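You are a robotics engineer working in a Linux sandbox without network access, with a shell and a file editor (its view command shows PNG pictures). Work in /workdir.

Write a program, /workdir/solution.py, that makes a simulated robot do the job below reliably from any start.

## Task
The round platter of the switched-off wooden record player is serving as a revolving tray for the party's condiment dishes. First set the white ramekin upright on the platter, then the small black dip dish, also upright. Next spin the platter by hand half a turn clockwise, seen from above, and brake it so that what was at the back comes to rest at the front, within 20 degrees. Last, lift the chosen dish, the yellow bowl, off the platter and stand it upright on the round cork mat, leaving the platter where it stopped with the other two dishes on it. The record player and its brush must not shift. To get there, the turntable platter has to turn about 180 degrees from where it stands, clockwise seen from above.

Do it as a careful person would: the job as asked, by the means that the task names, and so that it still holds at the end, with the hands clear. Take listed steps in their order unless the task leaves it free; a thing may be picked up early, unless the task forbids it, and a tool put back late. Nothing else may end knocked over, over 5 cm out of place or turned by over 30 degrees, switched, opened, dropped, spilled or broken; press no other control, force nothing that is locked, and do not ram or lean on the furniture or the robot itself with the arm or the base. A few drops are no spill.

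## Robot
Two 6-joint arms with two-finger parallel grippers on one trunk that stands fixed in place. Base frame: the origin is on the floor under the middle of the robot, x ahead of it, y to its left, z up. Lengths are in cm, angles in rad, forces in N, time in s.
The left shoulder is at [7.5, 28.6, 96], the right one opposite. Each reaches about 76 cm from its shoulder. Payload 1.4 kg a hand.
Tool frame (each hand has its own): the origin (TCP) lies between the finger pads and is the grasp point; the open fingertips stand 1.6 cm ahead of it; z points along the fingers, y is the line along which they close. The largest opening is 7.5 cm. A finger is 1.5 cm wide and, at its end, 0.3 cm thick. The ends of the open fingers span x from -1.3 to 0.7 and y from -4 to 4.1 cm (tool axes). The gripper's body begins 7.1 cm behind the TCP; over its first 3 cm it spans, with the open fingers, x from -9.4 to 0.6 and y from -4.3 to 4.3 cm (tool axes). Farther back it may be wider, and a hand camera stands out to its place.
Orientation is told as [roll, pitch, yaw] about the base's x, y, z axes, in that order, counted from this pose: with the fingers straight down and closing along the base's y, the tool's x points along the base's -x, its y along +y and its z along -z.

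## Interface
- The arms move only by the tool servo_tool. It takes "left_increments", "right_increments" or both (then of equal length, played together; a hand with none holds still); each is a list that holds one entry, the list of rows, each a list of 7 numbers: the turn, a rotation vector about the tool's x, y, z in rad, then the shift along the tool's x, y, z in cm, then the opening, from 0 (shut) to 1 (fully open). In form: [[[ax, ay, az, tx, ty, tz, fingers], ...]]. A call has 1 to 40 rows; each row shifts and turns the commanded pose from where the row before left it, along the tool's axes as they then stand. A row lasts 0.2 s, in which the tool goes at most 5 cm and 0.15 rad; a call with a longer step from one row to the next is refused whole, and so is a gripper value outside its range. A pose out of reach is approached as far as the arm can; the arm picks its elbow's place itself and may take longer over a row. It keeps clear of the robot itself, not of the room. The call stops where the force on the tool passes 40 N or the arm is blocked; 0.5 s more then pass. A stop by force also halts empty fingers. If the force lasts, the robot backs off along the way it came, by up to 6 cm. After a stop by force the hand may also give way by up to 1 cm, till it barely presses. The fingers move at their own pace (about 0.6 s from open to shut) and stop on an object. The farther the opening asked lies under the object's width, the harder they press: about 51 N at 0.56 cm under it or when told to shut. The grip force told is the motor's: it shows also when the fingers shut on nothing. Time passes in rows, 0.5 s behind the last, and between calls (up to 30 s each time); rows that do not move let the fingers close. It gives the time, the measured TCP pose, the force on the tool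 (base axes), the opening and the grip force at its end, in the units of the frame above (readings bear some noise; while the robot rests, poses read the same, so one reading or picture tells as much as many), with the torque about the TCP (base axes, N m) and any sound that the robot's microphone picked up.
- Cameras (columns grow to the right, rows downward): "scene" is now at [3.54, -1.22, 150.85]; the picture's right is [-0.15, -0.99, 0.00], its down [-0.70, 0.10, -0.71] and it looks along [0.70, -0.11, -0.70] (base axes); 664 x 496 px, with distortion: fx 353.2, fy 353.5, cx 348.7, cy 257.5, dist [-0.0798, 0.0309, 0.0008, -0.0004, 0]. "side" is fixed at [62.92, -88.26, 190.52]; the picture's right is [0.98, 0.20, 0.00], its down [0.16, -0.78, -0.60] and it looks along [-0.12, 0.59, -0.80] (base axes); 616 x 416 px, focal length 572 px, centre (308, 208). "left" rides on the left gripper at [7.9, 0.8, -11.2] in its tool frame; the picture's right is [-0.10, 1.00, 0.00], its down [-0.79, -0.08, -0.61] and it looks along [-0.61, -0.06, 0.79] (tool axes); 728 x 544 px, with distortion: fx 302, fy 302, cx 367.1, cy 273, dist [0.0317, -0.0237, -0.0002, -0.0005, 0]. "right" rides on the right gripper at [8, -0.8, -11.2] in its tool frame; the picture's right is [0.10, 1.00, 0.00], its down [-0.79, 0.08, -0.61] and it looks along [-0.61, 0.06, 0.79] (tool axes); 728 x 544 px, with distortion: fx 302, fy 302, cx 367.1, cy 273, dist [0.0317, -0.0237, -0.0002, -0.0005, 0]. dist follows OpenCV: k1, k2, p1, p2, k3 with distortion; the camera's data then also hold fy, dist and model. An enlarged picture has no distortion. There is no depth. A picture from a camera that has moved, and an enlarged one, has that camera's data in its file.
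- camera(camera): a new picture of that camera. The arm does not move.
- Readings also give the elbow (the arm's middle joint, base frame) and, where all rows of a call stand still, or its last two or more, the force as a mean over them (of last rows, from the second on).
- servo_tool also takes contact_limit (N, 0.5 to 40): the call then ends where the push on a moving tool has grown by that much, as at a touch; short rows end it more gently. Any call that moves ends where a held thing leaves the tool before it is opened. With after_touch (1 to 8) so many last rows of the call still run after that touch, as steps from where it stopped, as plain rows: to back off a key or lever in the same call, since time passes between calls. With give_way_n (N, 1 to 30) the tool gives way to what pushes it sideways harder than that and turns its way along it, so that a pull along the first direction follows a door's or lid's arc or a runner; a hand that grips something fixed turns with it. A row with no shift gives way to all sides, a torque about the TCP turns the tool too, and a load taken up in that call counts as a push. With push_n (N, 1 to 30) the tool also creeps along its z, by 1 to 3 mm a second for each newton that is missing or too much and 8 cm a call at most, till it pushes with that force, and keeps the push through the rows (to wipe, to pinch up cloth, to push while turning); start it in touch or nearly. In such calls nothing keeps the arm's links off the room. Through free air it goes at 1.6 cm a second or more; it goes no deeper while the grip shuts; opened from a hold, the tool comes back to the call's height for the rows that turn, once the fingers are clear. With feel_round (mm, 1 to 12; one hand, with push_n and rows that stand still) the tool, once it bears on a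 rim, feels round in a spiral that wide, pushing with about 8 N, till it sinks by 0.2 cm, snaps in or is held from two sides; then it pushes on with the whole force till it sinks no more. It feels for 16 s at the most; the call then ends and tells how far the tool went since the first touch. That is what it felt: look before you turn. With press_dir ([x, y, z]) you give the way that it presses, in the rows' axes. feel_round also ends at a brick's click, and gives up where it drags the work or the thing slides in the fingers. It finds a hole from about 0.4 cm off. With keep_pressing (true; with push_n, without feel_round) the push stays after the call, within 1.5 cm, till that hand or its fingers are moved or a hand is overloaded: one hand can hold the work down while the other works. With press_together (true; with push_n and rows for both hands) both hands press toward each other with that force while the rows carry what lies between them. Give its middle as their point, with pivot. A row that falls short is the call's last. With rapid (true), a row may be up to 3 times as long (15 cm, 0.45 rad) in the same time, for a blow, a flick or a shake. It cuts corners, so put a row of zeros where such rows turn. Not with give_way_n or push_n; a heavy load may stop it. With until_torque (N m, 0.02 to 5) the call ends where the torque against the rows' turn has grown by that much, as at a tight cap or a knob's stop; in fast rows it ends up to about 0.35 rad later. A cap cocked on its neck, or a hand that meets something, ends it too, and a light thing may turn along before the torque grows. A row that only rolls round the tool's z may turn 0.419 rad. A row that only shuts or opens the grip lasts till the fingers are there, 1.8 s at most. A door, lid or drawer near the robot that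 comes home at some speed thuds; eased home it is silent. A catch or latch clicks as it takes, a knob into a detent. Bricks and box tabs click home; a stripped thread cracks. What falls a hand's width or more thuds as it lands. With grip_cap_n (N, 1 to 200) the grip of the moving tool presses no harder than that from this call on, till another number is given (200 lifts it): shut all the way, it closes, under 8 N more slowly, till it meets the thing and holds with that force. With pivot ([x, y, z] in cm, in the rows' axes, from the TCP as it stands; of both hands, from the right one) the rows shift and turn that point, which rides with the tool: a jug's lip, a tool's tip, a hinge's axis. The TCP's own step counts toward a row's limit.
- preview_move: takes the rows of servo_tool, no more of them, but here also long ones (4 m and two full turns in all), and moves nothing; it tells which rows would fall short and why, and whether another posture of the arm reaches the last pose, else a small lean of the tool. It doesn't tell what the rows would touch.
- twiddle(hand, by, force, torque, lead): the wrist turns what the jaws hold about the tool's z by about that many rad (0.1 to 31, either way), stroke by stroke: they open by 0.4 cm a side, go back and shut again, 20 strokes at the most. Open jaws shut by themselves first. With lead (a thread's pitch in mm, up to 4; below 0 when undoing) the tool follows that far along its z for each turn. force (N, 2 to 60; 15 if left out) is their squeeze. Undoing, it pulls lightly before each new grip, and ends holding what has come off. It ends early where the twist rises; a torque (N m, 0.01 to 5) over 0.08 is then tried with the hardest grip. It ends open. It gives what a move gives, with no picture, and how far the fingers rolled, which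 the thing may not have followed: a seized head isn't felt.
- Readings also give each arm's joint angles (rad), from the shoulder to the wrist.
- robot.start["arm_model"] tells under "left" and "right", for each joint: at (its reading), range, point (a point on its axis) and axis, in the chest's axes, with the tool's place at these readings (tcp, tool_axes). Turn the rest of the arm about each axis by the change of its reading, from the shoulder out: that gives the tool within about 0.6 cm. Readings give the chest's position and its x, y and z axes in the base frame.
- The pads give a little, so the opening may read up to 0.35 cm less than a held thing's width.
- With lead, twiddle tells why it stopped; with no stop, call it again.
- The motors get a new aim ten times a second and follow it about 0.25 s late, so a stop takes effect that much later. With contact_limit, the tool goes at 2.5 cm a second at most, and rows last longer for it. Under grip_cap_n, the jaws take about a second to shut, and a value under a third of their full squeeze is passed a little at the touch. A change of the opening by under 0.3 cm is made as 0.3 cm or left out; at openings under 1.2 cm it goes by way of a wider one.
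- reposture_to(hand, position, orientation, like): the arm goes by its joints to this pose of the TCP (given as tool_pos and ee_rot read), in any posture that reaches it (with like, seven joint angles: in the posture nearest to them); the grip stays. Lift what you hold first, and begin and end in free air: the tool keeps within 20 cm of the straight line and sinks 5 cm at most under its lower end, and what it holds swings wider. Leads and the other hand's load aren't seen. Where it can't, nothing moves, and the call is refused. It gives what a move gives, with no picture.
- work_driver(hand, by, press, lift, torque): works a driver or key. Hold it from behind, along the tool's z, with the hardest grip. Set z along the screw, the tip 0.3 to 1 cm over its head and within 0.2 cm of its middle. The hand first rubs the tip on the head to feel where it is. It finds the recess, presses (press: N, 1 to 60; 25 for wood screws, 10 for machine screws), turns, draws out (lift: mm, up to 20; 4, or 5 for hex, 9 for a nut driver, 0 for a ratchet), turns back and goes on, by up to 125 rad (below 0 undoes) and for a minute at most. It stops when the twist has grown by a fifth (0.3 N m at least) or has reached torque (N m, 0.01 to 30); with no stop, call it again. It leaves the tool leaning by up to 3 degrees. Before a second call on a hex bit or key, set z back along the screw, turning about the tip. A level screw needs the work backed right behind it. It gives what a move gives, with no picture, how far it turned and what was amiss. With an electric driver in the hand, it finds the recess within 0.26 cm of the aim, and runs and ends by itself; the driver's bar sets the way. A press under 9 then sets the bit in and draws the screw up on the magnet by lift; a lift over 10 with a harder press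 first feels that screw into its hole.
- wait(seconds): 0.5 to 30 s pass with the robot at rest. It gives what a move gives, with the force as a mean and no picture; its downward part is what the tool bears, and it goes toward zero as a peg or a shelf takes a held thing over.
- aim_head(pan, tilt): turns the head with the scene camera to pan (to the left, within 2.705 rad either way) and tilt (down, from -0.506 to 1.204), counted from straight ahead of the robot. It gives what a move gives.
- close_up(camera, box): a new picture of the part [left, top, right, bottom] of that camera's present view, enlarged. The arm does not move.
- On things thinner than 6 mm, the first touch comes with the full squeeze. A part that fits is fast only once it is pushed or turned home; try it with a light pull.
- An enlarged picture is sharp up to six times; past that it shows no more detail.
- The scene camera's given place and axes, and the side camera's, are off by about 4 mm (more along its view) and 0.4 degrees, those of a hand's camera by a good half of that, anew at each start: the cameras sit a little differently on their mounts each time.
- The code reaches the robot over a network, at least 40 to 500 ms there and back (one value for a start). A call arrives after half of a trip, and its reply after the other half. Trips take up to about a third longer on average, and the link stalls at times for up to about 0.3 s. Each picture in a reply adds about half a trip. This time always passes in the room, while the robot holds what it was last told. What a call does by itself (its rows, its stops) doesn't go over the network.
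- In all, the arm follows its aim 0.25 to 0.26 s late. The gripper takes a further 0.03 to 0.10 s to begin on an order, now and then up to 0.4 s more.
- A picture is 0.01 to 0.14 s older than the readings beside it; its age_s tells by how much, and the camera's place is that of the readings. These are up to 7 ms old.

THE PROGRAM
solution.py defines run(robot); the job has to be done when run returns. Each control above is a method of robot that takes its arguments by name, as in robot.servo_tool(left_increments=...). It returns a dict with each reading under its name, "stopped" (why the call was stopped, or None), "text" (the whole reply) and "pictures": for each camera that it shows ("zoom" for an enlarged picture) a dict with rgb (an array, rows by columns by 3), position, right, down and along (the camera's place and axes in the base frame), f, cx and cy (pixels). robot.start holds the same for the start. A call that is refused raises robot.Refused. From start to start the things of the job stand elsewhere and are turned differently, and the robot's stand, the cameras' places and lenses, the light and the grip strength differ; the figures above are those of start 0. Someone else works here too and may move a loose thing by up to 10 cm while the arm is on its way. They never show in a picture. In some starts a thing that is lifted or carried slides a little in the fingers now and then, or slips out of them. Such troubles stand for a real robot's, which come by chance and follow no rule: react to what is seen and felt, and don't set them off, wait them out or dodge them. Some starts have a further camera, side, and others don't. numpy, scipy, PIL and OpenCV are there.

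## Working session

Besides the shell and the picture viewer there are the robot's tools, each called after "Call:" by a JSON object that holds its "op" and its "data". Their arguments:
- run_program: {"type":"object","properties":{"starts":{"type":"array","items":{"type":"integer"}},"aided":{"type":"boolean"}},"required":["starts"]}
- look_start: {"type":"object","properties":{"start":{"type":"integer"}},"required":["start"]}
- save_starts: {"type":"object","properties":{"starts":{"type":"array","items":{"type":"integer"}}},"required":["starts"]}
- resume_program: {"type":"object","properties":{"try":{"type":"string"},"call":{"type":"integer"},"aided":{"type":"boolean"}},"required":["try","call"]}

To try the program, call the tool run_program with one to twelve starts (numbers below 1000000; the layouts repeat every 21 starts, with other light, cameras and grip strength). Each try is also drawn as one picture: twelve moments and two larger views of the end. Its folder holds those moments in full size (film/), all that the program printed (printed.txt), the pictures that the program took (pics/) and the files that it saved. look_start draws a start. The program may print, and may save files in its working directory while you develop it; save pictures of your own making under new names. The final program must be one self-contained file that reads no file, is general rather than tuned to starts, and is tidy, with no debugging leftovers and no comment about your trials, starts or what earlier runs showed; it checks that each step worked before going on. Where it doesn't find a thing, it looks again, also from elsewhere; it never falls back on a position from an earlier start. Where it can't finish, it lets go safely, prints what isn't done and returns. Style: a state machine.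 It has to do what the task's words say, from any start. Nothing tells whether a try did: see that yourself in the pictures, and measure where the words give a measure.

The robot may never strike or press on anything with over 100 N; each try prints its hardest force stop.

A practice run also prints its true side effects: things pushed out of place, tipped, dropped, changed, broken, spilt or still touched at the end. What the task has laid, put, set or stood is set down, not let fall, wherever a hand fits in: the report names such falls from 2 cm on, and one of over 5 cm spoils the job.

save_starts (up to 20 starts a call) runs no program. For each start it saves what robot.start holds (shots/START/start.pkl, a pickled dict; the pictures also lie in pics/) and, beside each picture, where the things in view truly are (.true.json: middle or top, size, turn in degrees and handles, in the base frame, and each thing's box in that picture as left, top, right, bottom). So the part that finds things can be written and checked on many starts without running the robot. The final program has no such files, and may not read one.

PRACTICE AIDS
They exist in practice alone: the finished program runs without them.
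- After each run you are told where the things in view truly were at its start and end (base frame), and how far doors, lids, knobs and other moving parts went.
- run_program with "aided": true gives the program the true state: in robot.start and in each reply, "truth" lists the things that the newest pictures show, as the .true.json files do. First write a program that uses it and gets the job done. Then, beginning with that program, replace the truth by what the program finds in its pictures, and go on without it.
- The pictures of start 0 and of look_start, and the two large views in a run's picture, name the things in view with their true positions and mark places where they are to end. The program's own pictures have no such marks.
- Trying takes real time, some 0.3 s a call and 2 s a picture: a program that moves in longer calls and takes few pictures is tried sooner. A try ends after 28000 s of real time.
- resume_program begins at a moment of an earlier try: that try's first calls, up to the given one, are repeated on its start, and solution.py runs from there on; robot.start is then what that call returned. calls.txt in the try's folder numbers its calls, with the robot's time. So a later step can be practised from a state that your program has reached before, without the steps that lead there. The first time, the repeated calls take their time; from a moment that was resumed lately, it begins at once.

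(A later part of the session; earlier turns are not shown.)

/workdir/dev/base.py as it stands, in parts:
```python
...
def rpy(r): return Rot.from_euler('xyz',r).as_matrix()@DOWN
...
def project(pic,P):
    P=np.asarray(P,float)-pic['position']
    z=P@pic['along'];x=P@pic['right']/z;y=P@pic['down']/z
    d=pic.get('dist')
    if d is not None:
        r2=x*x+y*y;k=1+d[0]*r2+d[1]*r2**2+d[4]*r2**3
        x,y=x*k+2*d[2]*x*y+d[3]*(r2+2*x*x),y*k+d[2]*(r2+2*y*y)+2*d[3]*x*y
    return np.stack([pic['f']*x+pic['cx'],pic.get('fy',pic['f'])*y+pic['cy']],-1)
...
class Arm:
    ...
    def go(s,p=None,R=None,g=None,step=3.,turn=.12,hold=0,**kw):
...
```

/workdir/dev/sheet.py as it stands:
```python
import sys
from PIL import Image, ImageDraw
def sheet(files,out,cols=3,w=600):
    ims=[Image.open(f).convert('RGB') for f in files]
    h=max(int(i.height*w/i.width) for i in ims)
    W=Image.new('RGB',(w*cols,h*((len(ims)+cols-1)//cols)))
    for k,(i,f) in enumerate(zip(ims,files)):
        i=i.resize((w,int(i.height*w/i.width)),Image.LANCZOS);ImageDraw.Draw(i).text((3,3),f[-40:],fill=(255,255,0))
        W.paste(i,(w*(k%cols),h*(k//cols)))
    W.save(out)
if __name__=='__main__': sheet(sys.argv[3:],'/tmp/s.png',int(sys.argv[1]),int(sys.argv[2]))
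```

View /tmp/s.png

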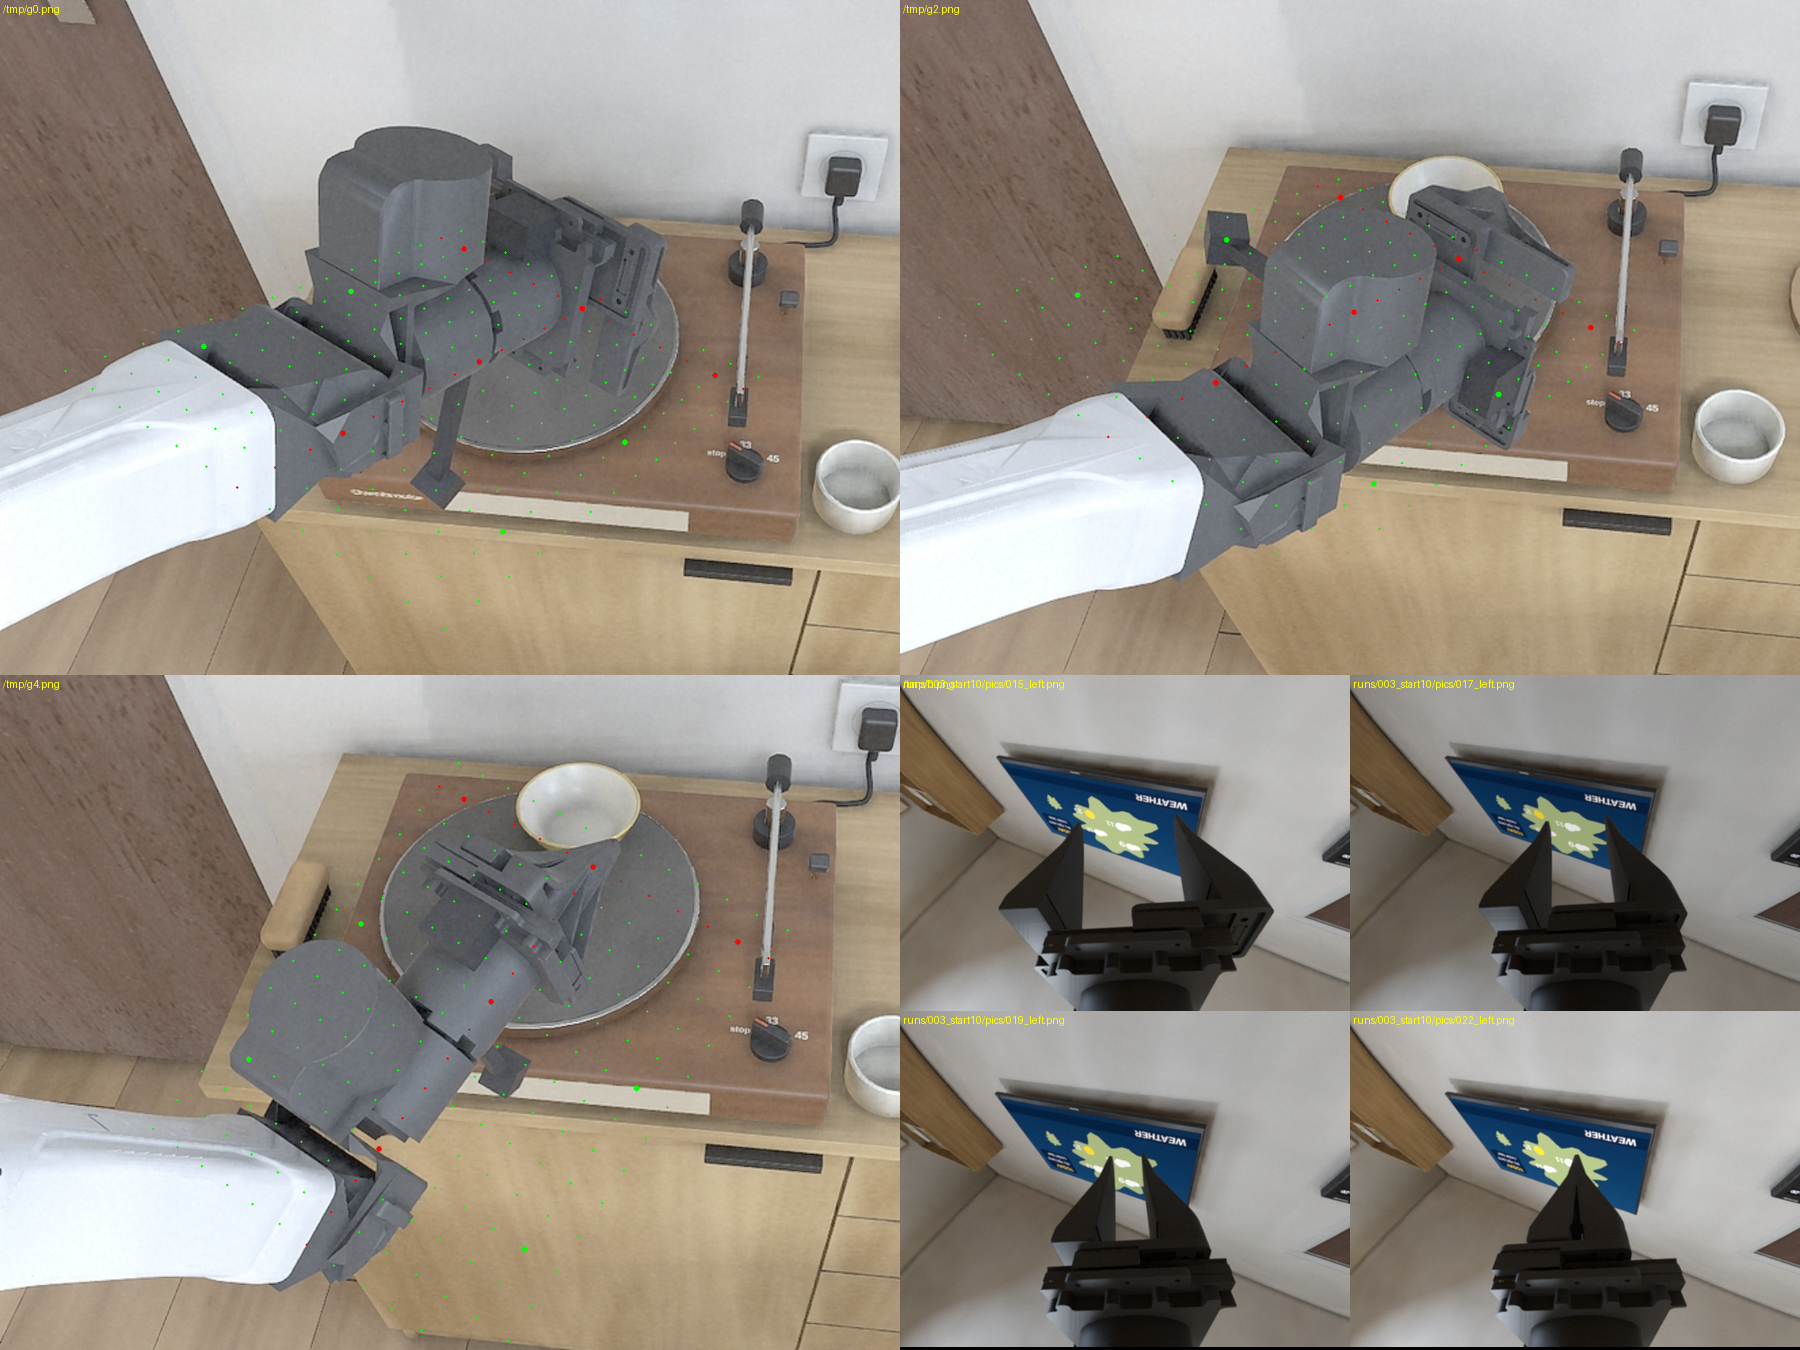

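```bash
cd /workdir; cat dev/base.py > solution.py; cat >> solution.py <<'E'
def run(robot):
    L=Arm(robot,'left');Rr=Arm(robot,'right');out=[]
    Rr.go([22,-48,100],rpy([0,0,-.6]))
    robot.aim_head(pan=0.0,tilt=.8)
    cam=robot.camera(camera='scene')['pictures']['scene']
    def shot():
        for c,hw in(([-2,0,-12],14),([-2,0,-4],7)):
            c=L.p+L.R@c;u=project(cam,c);s=hw*cam['f']/np.linalg.norm(c-cam['position'])
            z=robot.close_up(camera='scene',box=[int(u[0]-s),int(u[1]-s),int(u[0]+s),int(u[1]+s)])['pictures']['zoom']
            out.append((z,L.p,L.R))
    p=np.array([42,-4,112.]);z=np.array([0,-1.,0]);v=cam['position']-p;v[1]=0;v/=np.linalg.norm(v)
    L.go(p,np.c_[np.cross(-v,z),-v,z],g=0);shot()
    L.go(p,np.c_[-v,np.cross(z,-v),z],g=.5);shot()
    pickle.dump(out,open('out.pkl','wb'))
E
cat > dev/v1.py <<'E'
from base import *
import glob
from sheet import sheet
out=pickle.load(open('runs/004_start10/out.pkl','rb'));fs=[]
for k,(z,p,R) in enumerate(out):
    im=cv2.resize(z['rgb'][...,::-1].copy(),None,fx=1.5,fy=1.5);im=(255*(im/255.)**.6).astype(np.uint8)
    v=R.T@(z['position']-p);print(k,v/np.linalg.norm(v))
    a=0 if abs(v[1])>abs(v[0]) else 1
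    for i in range(-12,13,2-k%2):
        for j in range(-26,4,2-k%2):
            q=np.zeros(3);q[a]=i;q[2]=j
            u=project(z,p+R@q)*1.5;cv2.circle(im,tuple(map(int,u)),5 if i%5==0 and j%5==0 else 2,(0,0,255) if i==0 or j==0 else (0,255,0),-1)
    cv2.imwrite(f'/tmp/g{k}.png',im);fs.append(f'/tmp/g{k}.png')
sheet(fs,'/tmp/s.png',2,800)
E
```

```text
(no output)
```

Call:
{"op": "run_program", "data": {"starts": [10], "aided": true}}

```text
start 10: the program ran to its end; ended at 14 s after 9 calls; force stops 0; side effects: none; picture: runs/004_start10/film.png
truly, at the start (base frame, cm): ramekin middle [52.0, -12.0, 76.1], turned 90.0 degrees; turntable mat top [63.0, 19.5, 81.8], turned 90.0 degrees; dip dish middle [52.2, -25.2, 75.2], turned -46.0 degrees; turntable platter middle [63.0, 19.5, 81.0], turned to -0.0 degrees (shut 0.0, open 360.0); olive bowl middle [70.5, 17.0, 84.0], turned 90.0 degrees; cork record rest middle [70.6, -28.0, 74.6], turned 100.0 degrees; record brush middle [63.9, 43.3, 76.1], turned 179.0 degrees; record player middle [63.0, 15.0, 78.4], turned -90.0 degrees; record speed dial middle [50.5, -1.5, 80.9], turned to 0.0 degrees (shut 0.0, open 120.0); cue lever middle [67.3, -4.5, 83.9], turned to 59.9 degrees (shut 0.0, open 60.0); tone arm middle [69.3, -0.5, 84.5], turned to 0.0 degrees (shut 0.0, open 28.0)
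truly, at the end (base frame, cm): ramekin middle [52.0, -12.0, 76.1], turned 90.0 degrees; turntable mat top [63.0, 19.5, 81.8], turned 90.0 degrees; dip dish middle [52.2, -25.2, 75.2], turned -46.0 degrees; turntable platter middle [63.0, 19.5, 81.0], turned to -0.0 degrees (shut 0.0, open 360.0); olive bowl middle [70.5, 17.0, 84.0], turned 90.0 degrees; cork record rest middle [70.6, -28.0, 74.6], turned 100.0 degrees; record brush middle [63.9, 43.3, 76.1], turned 179.0 degrees; record player middle [63.0, 15.0, 78.4], turned -90.0 degrees; record speed dial middle [50.5, -1.5, 80.9], turned to 0.0 degrees (shut 0.0, open 120.0); cue lever middle [67.3, -4.5, 83.9], turned to 59.9 degrees (shut 0.0, open 60.0); tone arm middle [69.3, -0.5, 84.5], turned to 0.0 degrees (shut 0.0, open 28.0); arm lift middle [74.5, -0.5, 83.0], slid to 0.8 (shut 0.0, open 0.8)
truly, parts that move: turntable platter turns from 0 (shut) to 360 (open) degrees: -0 at the start, -0 to -0 on the way, -0 at the end; record speed dial turns from 0 (shut) to 120 (open) degrees: 0 at the start, 0 to 0 on the way, 0 at the end; cue lever turns from 0 (shut) to 60 (open) degrees: 59.9 at the start, 59.9 to 59.9 on the way, 59.9 at the end; tone arm turns from 0 (shut) to 28 (open) degrees: 0 at the start, 0 to 0 on the way, 0 at the end; arm lift slides from 0 (shut) to 8 (open) mm: 8 at the start, 8 to 8 on the way, 8 at the end
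right 3.1 aim [ 22. -48. 100.] err [-0.11  0.12 -0.03] [-0.46 -0.17  0.06] F [-1.9, 3.9, -3.7] open 7.49 0.2
left 8.5 aim [ 42.  -4. 112.] err [0.18 0.15 0.51] [-0.21 -0.29  0.88] F [-0.3, -0.1, 2.7] open 0.0 37.3
left 12.8 aim [ 42.  -4. 112.] err [ 0.11 -0.06 -0.91] [ 0.55  1.22 -0.83] F [0.0, 1.4, -2.5] open 3.8 0.1
```

```bash
cd /workdir; ls runs; python3 dev/v1.py
```

```text
002_start10
003_start10
004_start10
0 [ 0.   -1.   -0.08]
1 [ 0.   -1.   -0.08]
2 [-1.   -0.01 -0.07]
3 [-1.   -0.01 -0.07]
```

View /tmp/s.png

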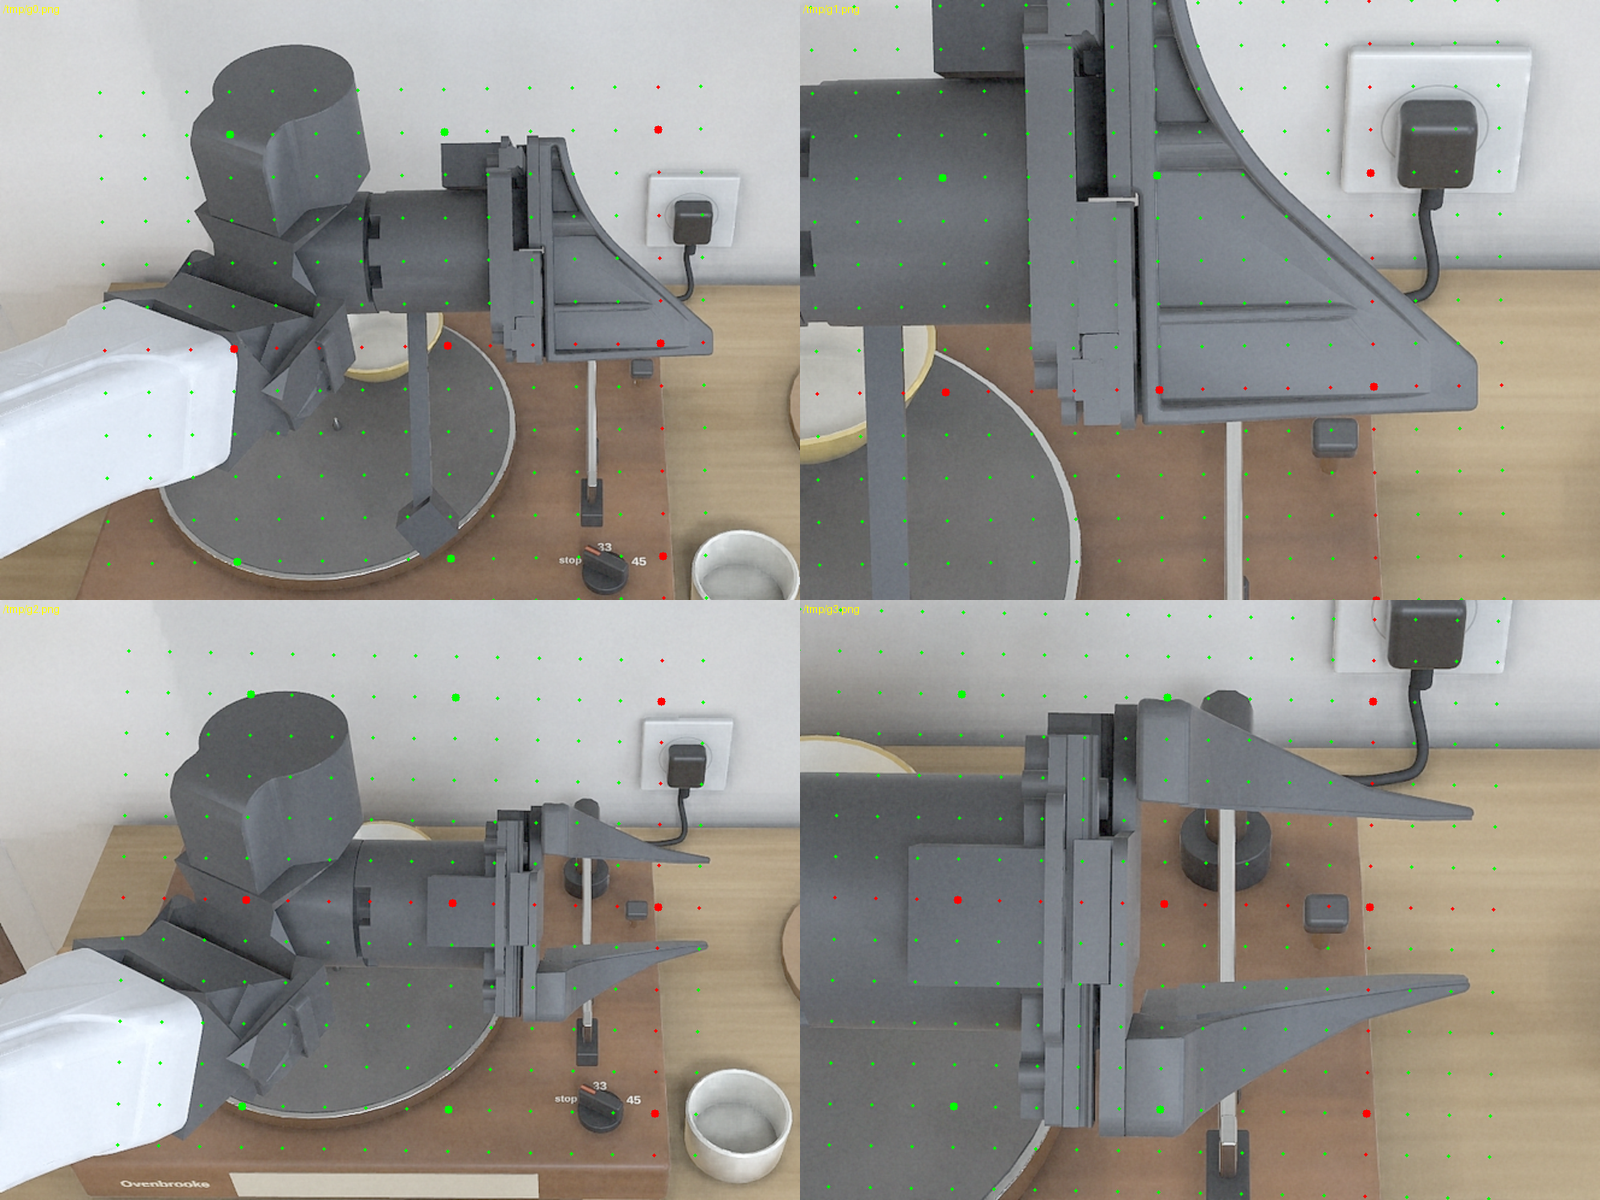

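```bash
cd /workdir; cat dev/base.py > solution.py; cat >> solution.py <<'E'
def run(robot):
    L=Arm(robot,'left');Rr=Arm(robot,'right');out={}
    Rr.go([22,-48,100],rpy([0,0,-.6]));L.go([22,48,100],rpy([0,0,.6]))
    robot.aim_head(pan=0.0,tilt=.88)
    r=robot.camera(camera='scene');cam=out['full']=r['pictures']['scene'];T=out['truth']={t['name']:t for t in r['truth']}
    def zoom(c,hw):
        c=np.array(c);u=project(cam,c);s=hw*cam['f']/np.linalg.norm(c-cam['position'])
        return robot.close_up(camera='scene',box=[int(u[0]-s*4/3),int(u[1]-s),int(u[0]+s*4/3),int(u[1]+s)])['pictures']['zoom']
    c=np.array(T['turntable platter']['centre'])
    out['player']=zoom(c+[0,-4,0],23)
    out['table']=zoom(c+[0,-46,-7],24)
    for n,hw in(('ramekin',9),('dip dish',9),('olive bowl',9),('turntable platter',15)):
        out[n]=zoom(T[n]['centre'],hw)
    pickle.dump(out,open('out.pkl','wb'))
E
```

```text
(no output)
```

Call:
{"op": "run_program", "data": {"starts": [1,4,8,0], "aided": true}}

```text
start 1: the program ran to its end; ended at 7 s after 10 calls; force stops 0; side effects: none; picture: runs/005_start1/film.png
truly, at the start (base frame, cm): ramekin middle [52.0, -7.0, 76.1], turned 90.0 degrees; turntable mat top [63.0, 24.5, 81.8], turned 90.0 degrees; dip dish middle [50.3, -22.1, 75.2], turned 146.0 degrees; turntable platter middle [63.0, 24.5, 81.0], turned to -0.0 degrees (shut 0.0, open 360.0); olive bowl middle [70.5, 22.0, 84.0], turned 90.0 degrees; cork record rest middle [69.8, -16.3, 74.6], turned -106.0 degrees; record brush middle [58.5, 49.0, 76.1], turned -175.0 degrees; record player middle [63.0, 20.0, 78.4], turned -90.0 degrees; record speed dial middle [50.5, 3.5, 80.9], turned to 0.0 degrees (shut 0.0, open 120.0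); cue lever middle [67.3, 0.5, 83.9], turned to 59.9 degrees (shut 0.0, open 60.0); tone arm middle [69.3, 4.5, 84.5], turned to 0.0 degrees (shut 0.0, open 28.0); diffuser key middle [62.3, -57.0, 76.4], slid to -0.0 (shut 0.0, open 0.3)
truly, at the end (base frame, cm): ramekin middle [52.0, -7.0, 76.1], turned 90.0 degrees; turntable mat top [63.0, 24.5, 81.8], turned 90.0 degrees; dip dish middle [50.3, -22.1, 75.2], turned 146.0 degrees; turntable platter middle [63.0, 24.5, 81.0], turned to -0.0 degrees (shut 0.0, open 360.0); olive bowl middle [70.5, 22.0, 84.0], turned 90.0 degrees; cork record rest middle [69.8, -16.3, 74.6], turned -106.0 degrees; record brush middle [58.5, 49.0, 76.1], turned -175.0 degrees; record player middle [63.0, 20.0, 78.4], turned -90.0 degrees
truly, parts that move: turntable platter turns from 0 (shut) to 360 (open) degrees: -0 at the start, -0 to -0 on the way, -0 at the end; record speed dial turns from 0 (shut) to 120 (open) degrees: 0 at the start, 0 to 0 on the way, 0 at the end; cue lever turns from 0 (shut) to 60 (open) degrees: 59.9 at the start, 59.9 to 59.9 on the way, 59.9 at the end; tone arm turns from 0 (shut) to 28 (open) degrees: 0 at the start, 0 to 0 on the way, 0 at the end; diffuser key slides from 0 (shut) to 3 (open) mm: -0 at the start, -0 to -0 on the way, -0 at the end
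right 1.6 aim [ 22. -48. 100.] err [ 0.04  0.07 -0.39] [0.28 0.92 0.46] F [0.4, 1.2, -2.5] open 7.5 0.1
left 4.6 aim [ 22.  48. 100.] err [-0.03 -0.09 -0.19] [-0.1   0.14 -0.17] F [-3.6, -5.0, -3.7] open 7.5 0.0

start 4: the program ran to its end; ended at 9 s after 10 calls; force stops 0; side effects: none; picture: runs/005_start4/film.png
truly, at the start (base frame, cm): ramekin middle [57.0, -17.0, 76.1], turned 90.0 degrees; turntable mat top [68.0, 14.5, 81.8], turned 90.0 degrees; dip dish middle [58.7, -34.4, 75.2], turned -146.0 degrees; turntable platter middle [68.0, 14.5, 81.0], turned to -0.0 degrees (shut 0.0, open 360.0); olive bowl middle [75.5, 12.0, 84.0], turned 90.0 degrees; cork record rest middle [76.7, -23.8, 74.6], turned 94.0 degrees; record brush middle [56.7, 36.8, 76.1], turned -171.0 degrees; record player middle [68.0, 10.0, 78.4], turned -90.0 degrees; record speed dial middle [55.5, -6.5, 80.9], turned to 0.0 degrees (shut 0.0, open 120.0)
truly, at the end (base frame, cm): ramekin middle [57.0, -17.0, 76.1], turned 90.0 degrees; turntable mat top [68.0, 14.5, 81.8], turned 90.0 degrees; dip dish middle [58.7, -34.4, 75.2], turned -146.0 degrees; turntable platter middle [68.0, 14.5, 81.0], turned to -0.0 degrees (shut 0.0, open 360.0); olive bowl middle [75.5, 12.0, 84.0], turned 90.0 degrees; cork record rest middle [76.7, -23.8, 74.6], turned 94.0 degrees; record brush middle [56.7, 36.8, 76.1], turned -171.0 degrees; record player middle [68.0, 10.0, 78.4], turned -90.0 degrees
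truly, parts that move: turntable platter turns from 0 (shut) to 360 (open) degrees: -0 at the start, -0 to -0 on the way, -0 at the end; record speed dial turns from 0 (shut) to 120 (open) degrees: 0 at the start, 0 to 0 on the way, 0 at the end
right 1.7 aim [ 22. -48. 100.] err [-0.09 -0.21 -0.03] [0.05 0.79 0.58] F [1.9, -2.7, 1.0] open 7.5 0.1
left 5.3 aim [ 22.  48. 100.] err [0.05 0.05 0.13] [ 0.24  0.16 -0.17] F [-2.3, -5.0, -3.7] open 7.5 0.0

start 8: the program ran to its end; ended at 10 s after 10 calls; force stops 0; side effects: none; picture: runs/005_start8/film.png
truly, at the start (base frame, cm): ramekin middle [49.6, -27.3, 76.1], turned -148.0 degrees; turntable mat top [63.0, 14.5, 81.8], turned 90.0 degrees; dip dish middle [56.7, -40.5, 75.2], turned -79.0 degrees; turntable platter middle [63.0, 14.5, 81.0], turned to -0.0 degrees (shut 0.0, open 360.0); olive bowl middle [70.5, 12.0, 84.0], turned 90.0 degrees; cork record rest middle [70.0, -23.0, 74.6], turned 90.0 degrees; record brush middle [58.1, 38.7, 76.1], turned -37.0 degrees; record player middle [63.0, 10.0, 78.4], turned -90.0 degrees; record speed dial middle [50.5, -6.5, 80.9], turned to 0.0 degrees (shut 0.0, open 120.0)
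truly, at the end (base frame, cm): ramekin middle [49.6, -27.3, 76.1], turned -148.0 degrees; turntable mat top [63.0, 14.5, 81.8], turned 90.0 degrees; dip dish middle [56.7, -40.5, 75.2], turned -79.0 degrees; turntable platter middle [63.0, 14.5, 81.0], turned to -0.0 degrees (shut 0.0, open 360.0); olive bowl middle [70.5, 12.0, 84.0], turned 90.0 degrees; cork record rest middle [70.0, -23.0, 74.6], turned 90.0 degrees; record brush middle [58.1, 38.7, 76.1], turned -37.0 degrees; record player middle [63.0, 10.0, 78.4], turned -90.0 degrees
truly, parts that move: turntable platter turns from 0 (shut) to 360 (open) degrees: -0 at the start, -0 to -0 on the way, -0 at the end; record speed dial turns from 0 (shut) to 120 (open) degrees: 0 at the start, 0 to 0 on the way, 0 at the end
right 1.7 aim [ 22. -48. 100.] err [ 0.05  0.01 -0.35] [0.05 0.59 0.46] F [-0.3, 0.4, -1.3] open 7.5 0.1
left 5.3 aim [ 22.  48. 100.] err [-0.12 -0.27 -0.12] [ 0.24  0.16 -0.  ] F [-3.8, -4.6, -3.4] open 7.5 0.1

start 0: the program ran to its end; ended at 10 s after 10 calls; force stops 0; side effects: none; picture: runs/005_start0/film.png
truly, at the start (base frame, cm): ramekin middle [52.6, -17.9, 76.1], turned 166.0 degrees; turntable mat top [63.0, 14.5, 81.8], turned 90.0 degrees; dip dish middle [49.1, -35.0, 75.2], turned 144.0 degrees; turntable platter middle [63.0, 14.5, 81.0], turned to -0.0 degrees (shut 0.0, open 360.0); olive bowl middle [70.5, 12.0, 84.0], turned 90.0 degrees; cork record rest middle [71.5, -25.8, 74.6], turned -78.0 degrees; record brush middle [60.7, 38.3, 76.1], turned 15.0 degrees; record player middle [63.0, 10.0, 78.4], turned -90.0 degrees; record speed dial middle [50.5, -6.5, 80.9], turned to 0.0 degrees (shut 0.0, open 120.0); cue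 lever middle [67.3, -9.5, 83.9], turned to 59.9 degrees (shut 0.0, open 60.0); tone arm middle [69.3, -5.5, 84.5], turned to 0.0 degrees (shut 0.0, open 28.0)
truly, at the end (base frame, cm): ramekin middle [52.6, -17.9, 76.1], turned 166.0 degrees; turntable mat top [63.0, 14.5, 81.8], turned 90.0 degrees; dip dish middle [49.1, -35.0, 75.2], turned 144.0 degrees; turntable platter middle [63.0, 14.5, 81.0], turned to -0.0 degrees (shut 0.0, open 360.0); olive bowl middle [70.5, 12.0, 84.0], turned 90.0 degrees; cork record rest middle [71.5, -25.8, 74.6], turned -78.0 degrees; record brush middle [60.7, 38.3, 76.1], turned 15.0 degrees; record player middle [63.0, 10.0, 78.4], turned -90.0 degrees
truly, parts that move: turntable platter turns from 0 (shut) to 360 (open) degrees: -0 at the start, -0 to -0 on the way, -0 at the end; record speed dial turns from 0 (shut) to 120 (open) degrees: 0 at the start, 0 to 0 on the way, 0 at the end; cue lever turns from 0 (shut) to 60 (open) degrees: 59.9 at the start, 59.9 to 59.9 on the way, 59.9 at the end; tone arm turns from 0 (shut) to 28 (open) degrees: 0 at the start, 0 to 0 on the way, 0 at the end
right 2.7 aim [ 22. -48. 100.] err [-0.08  0.17  0.  ] [-0.09  0.06 -0.34] F [-2.9, 3.7, -2.2] open 7.52 0.0
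left 6.2 aim [ 22.  48. 100.] err [-0.07 -0.16 -0.02] [0.11 0.35 0.06] F [-1.2, -2.4, -2.6] open 7.52 0.2
```

```bash
cd /workdir; cat > dev/v2.py <<'E'
from base import *
def ortho(pic,c,hx,hy,s):
    X,Y=np.meshgrid(np.arange(hx,-hx,-1/s),np.arange(hy,-hy,-1/s),indexing='ij')
    u=project(pic,np.stack([X+c[0],Y+c[1],0*X+c[2]],-1)).astype(np.float32)
    im=cv2.remap(pic['rgb'],u[...,0],u[...,1],cv2.INTER_LINEAR)[...,::-1].copy()
    g=1 if hx<10 else 5
    for x in range(-50,51,g):
        for y in range(-50,51,g):
            cv2.circle(im,(int((hy-y)*s),int((hx-x)*s)),1,(0,0,255) if x==0 or y==0 else (0,255,0),-1)
    return im
if __name__=='__main__':
  rows=[]
  for s in(1,4):
    o=pickle.load(open(f'runs/005_start{s}/out.pkl','rb'));T=o['truth'];c=np.array(T['turntable mat']['top'])
    a=np.hstack([ortho(o['player'],c-[0,0,1.8],25,30,8),ortho(o['full'],c-[0,35,7.8],25,70,8)])
    b=np.hstack([ortho(o[n],[*T[n]['centre'][:2],T[n]['foot_top_z'][1]],8,8,25) for n in('ramekin','dip dish','olive bowl')]+[ortho(o['turntable platter'],c,16,16,12.5)])
    rows+=[a,b]
  cv2.imwrite('/tmp/s.png',np.vstack(rows))
E
python3 dev/v2.py
```

```text
(no output)
```

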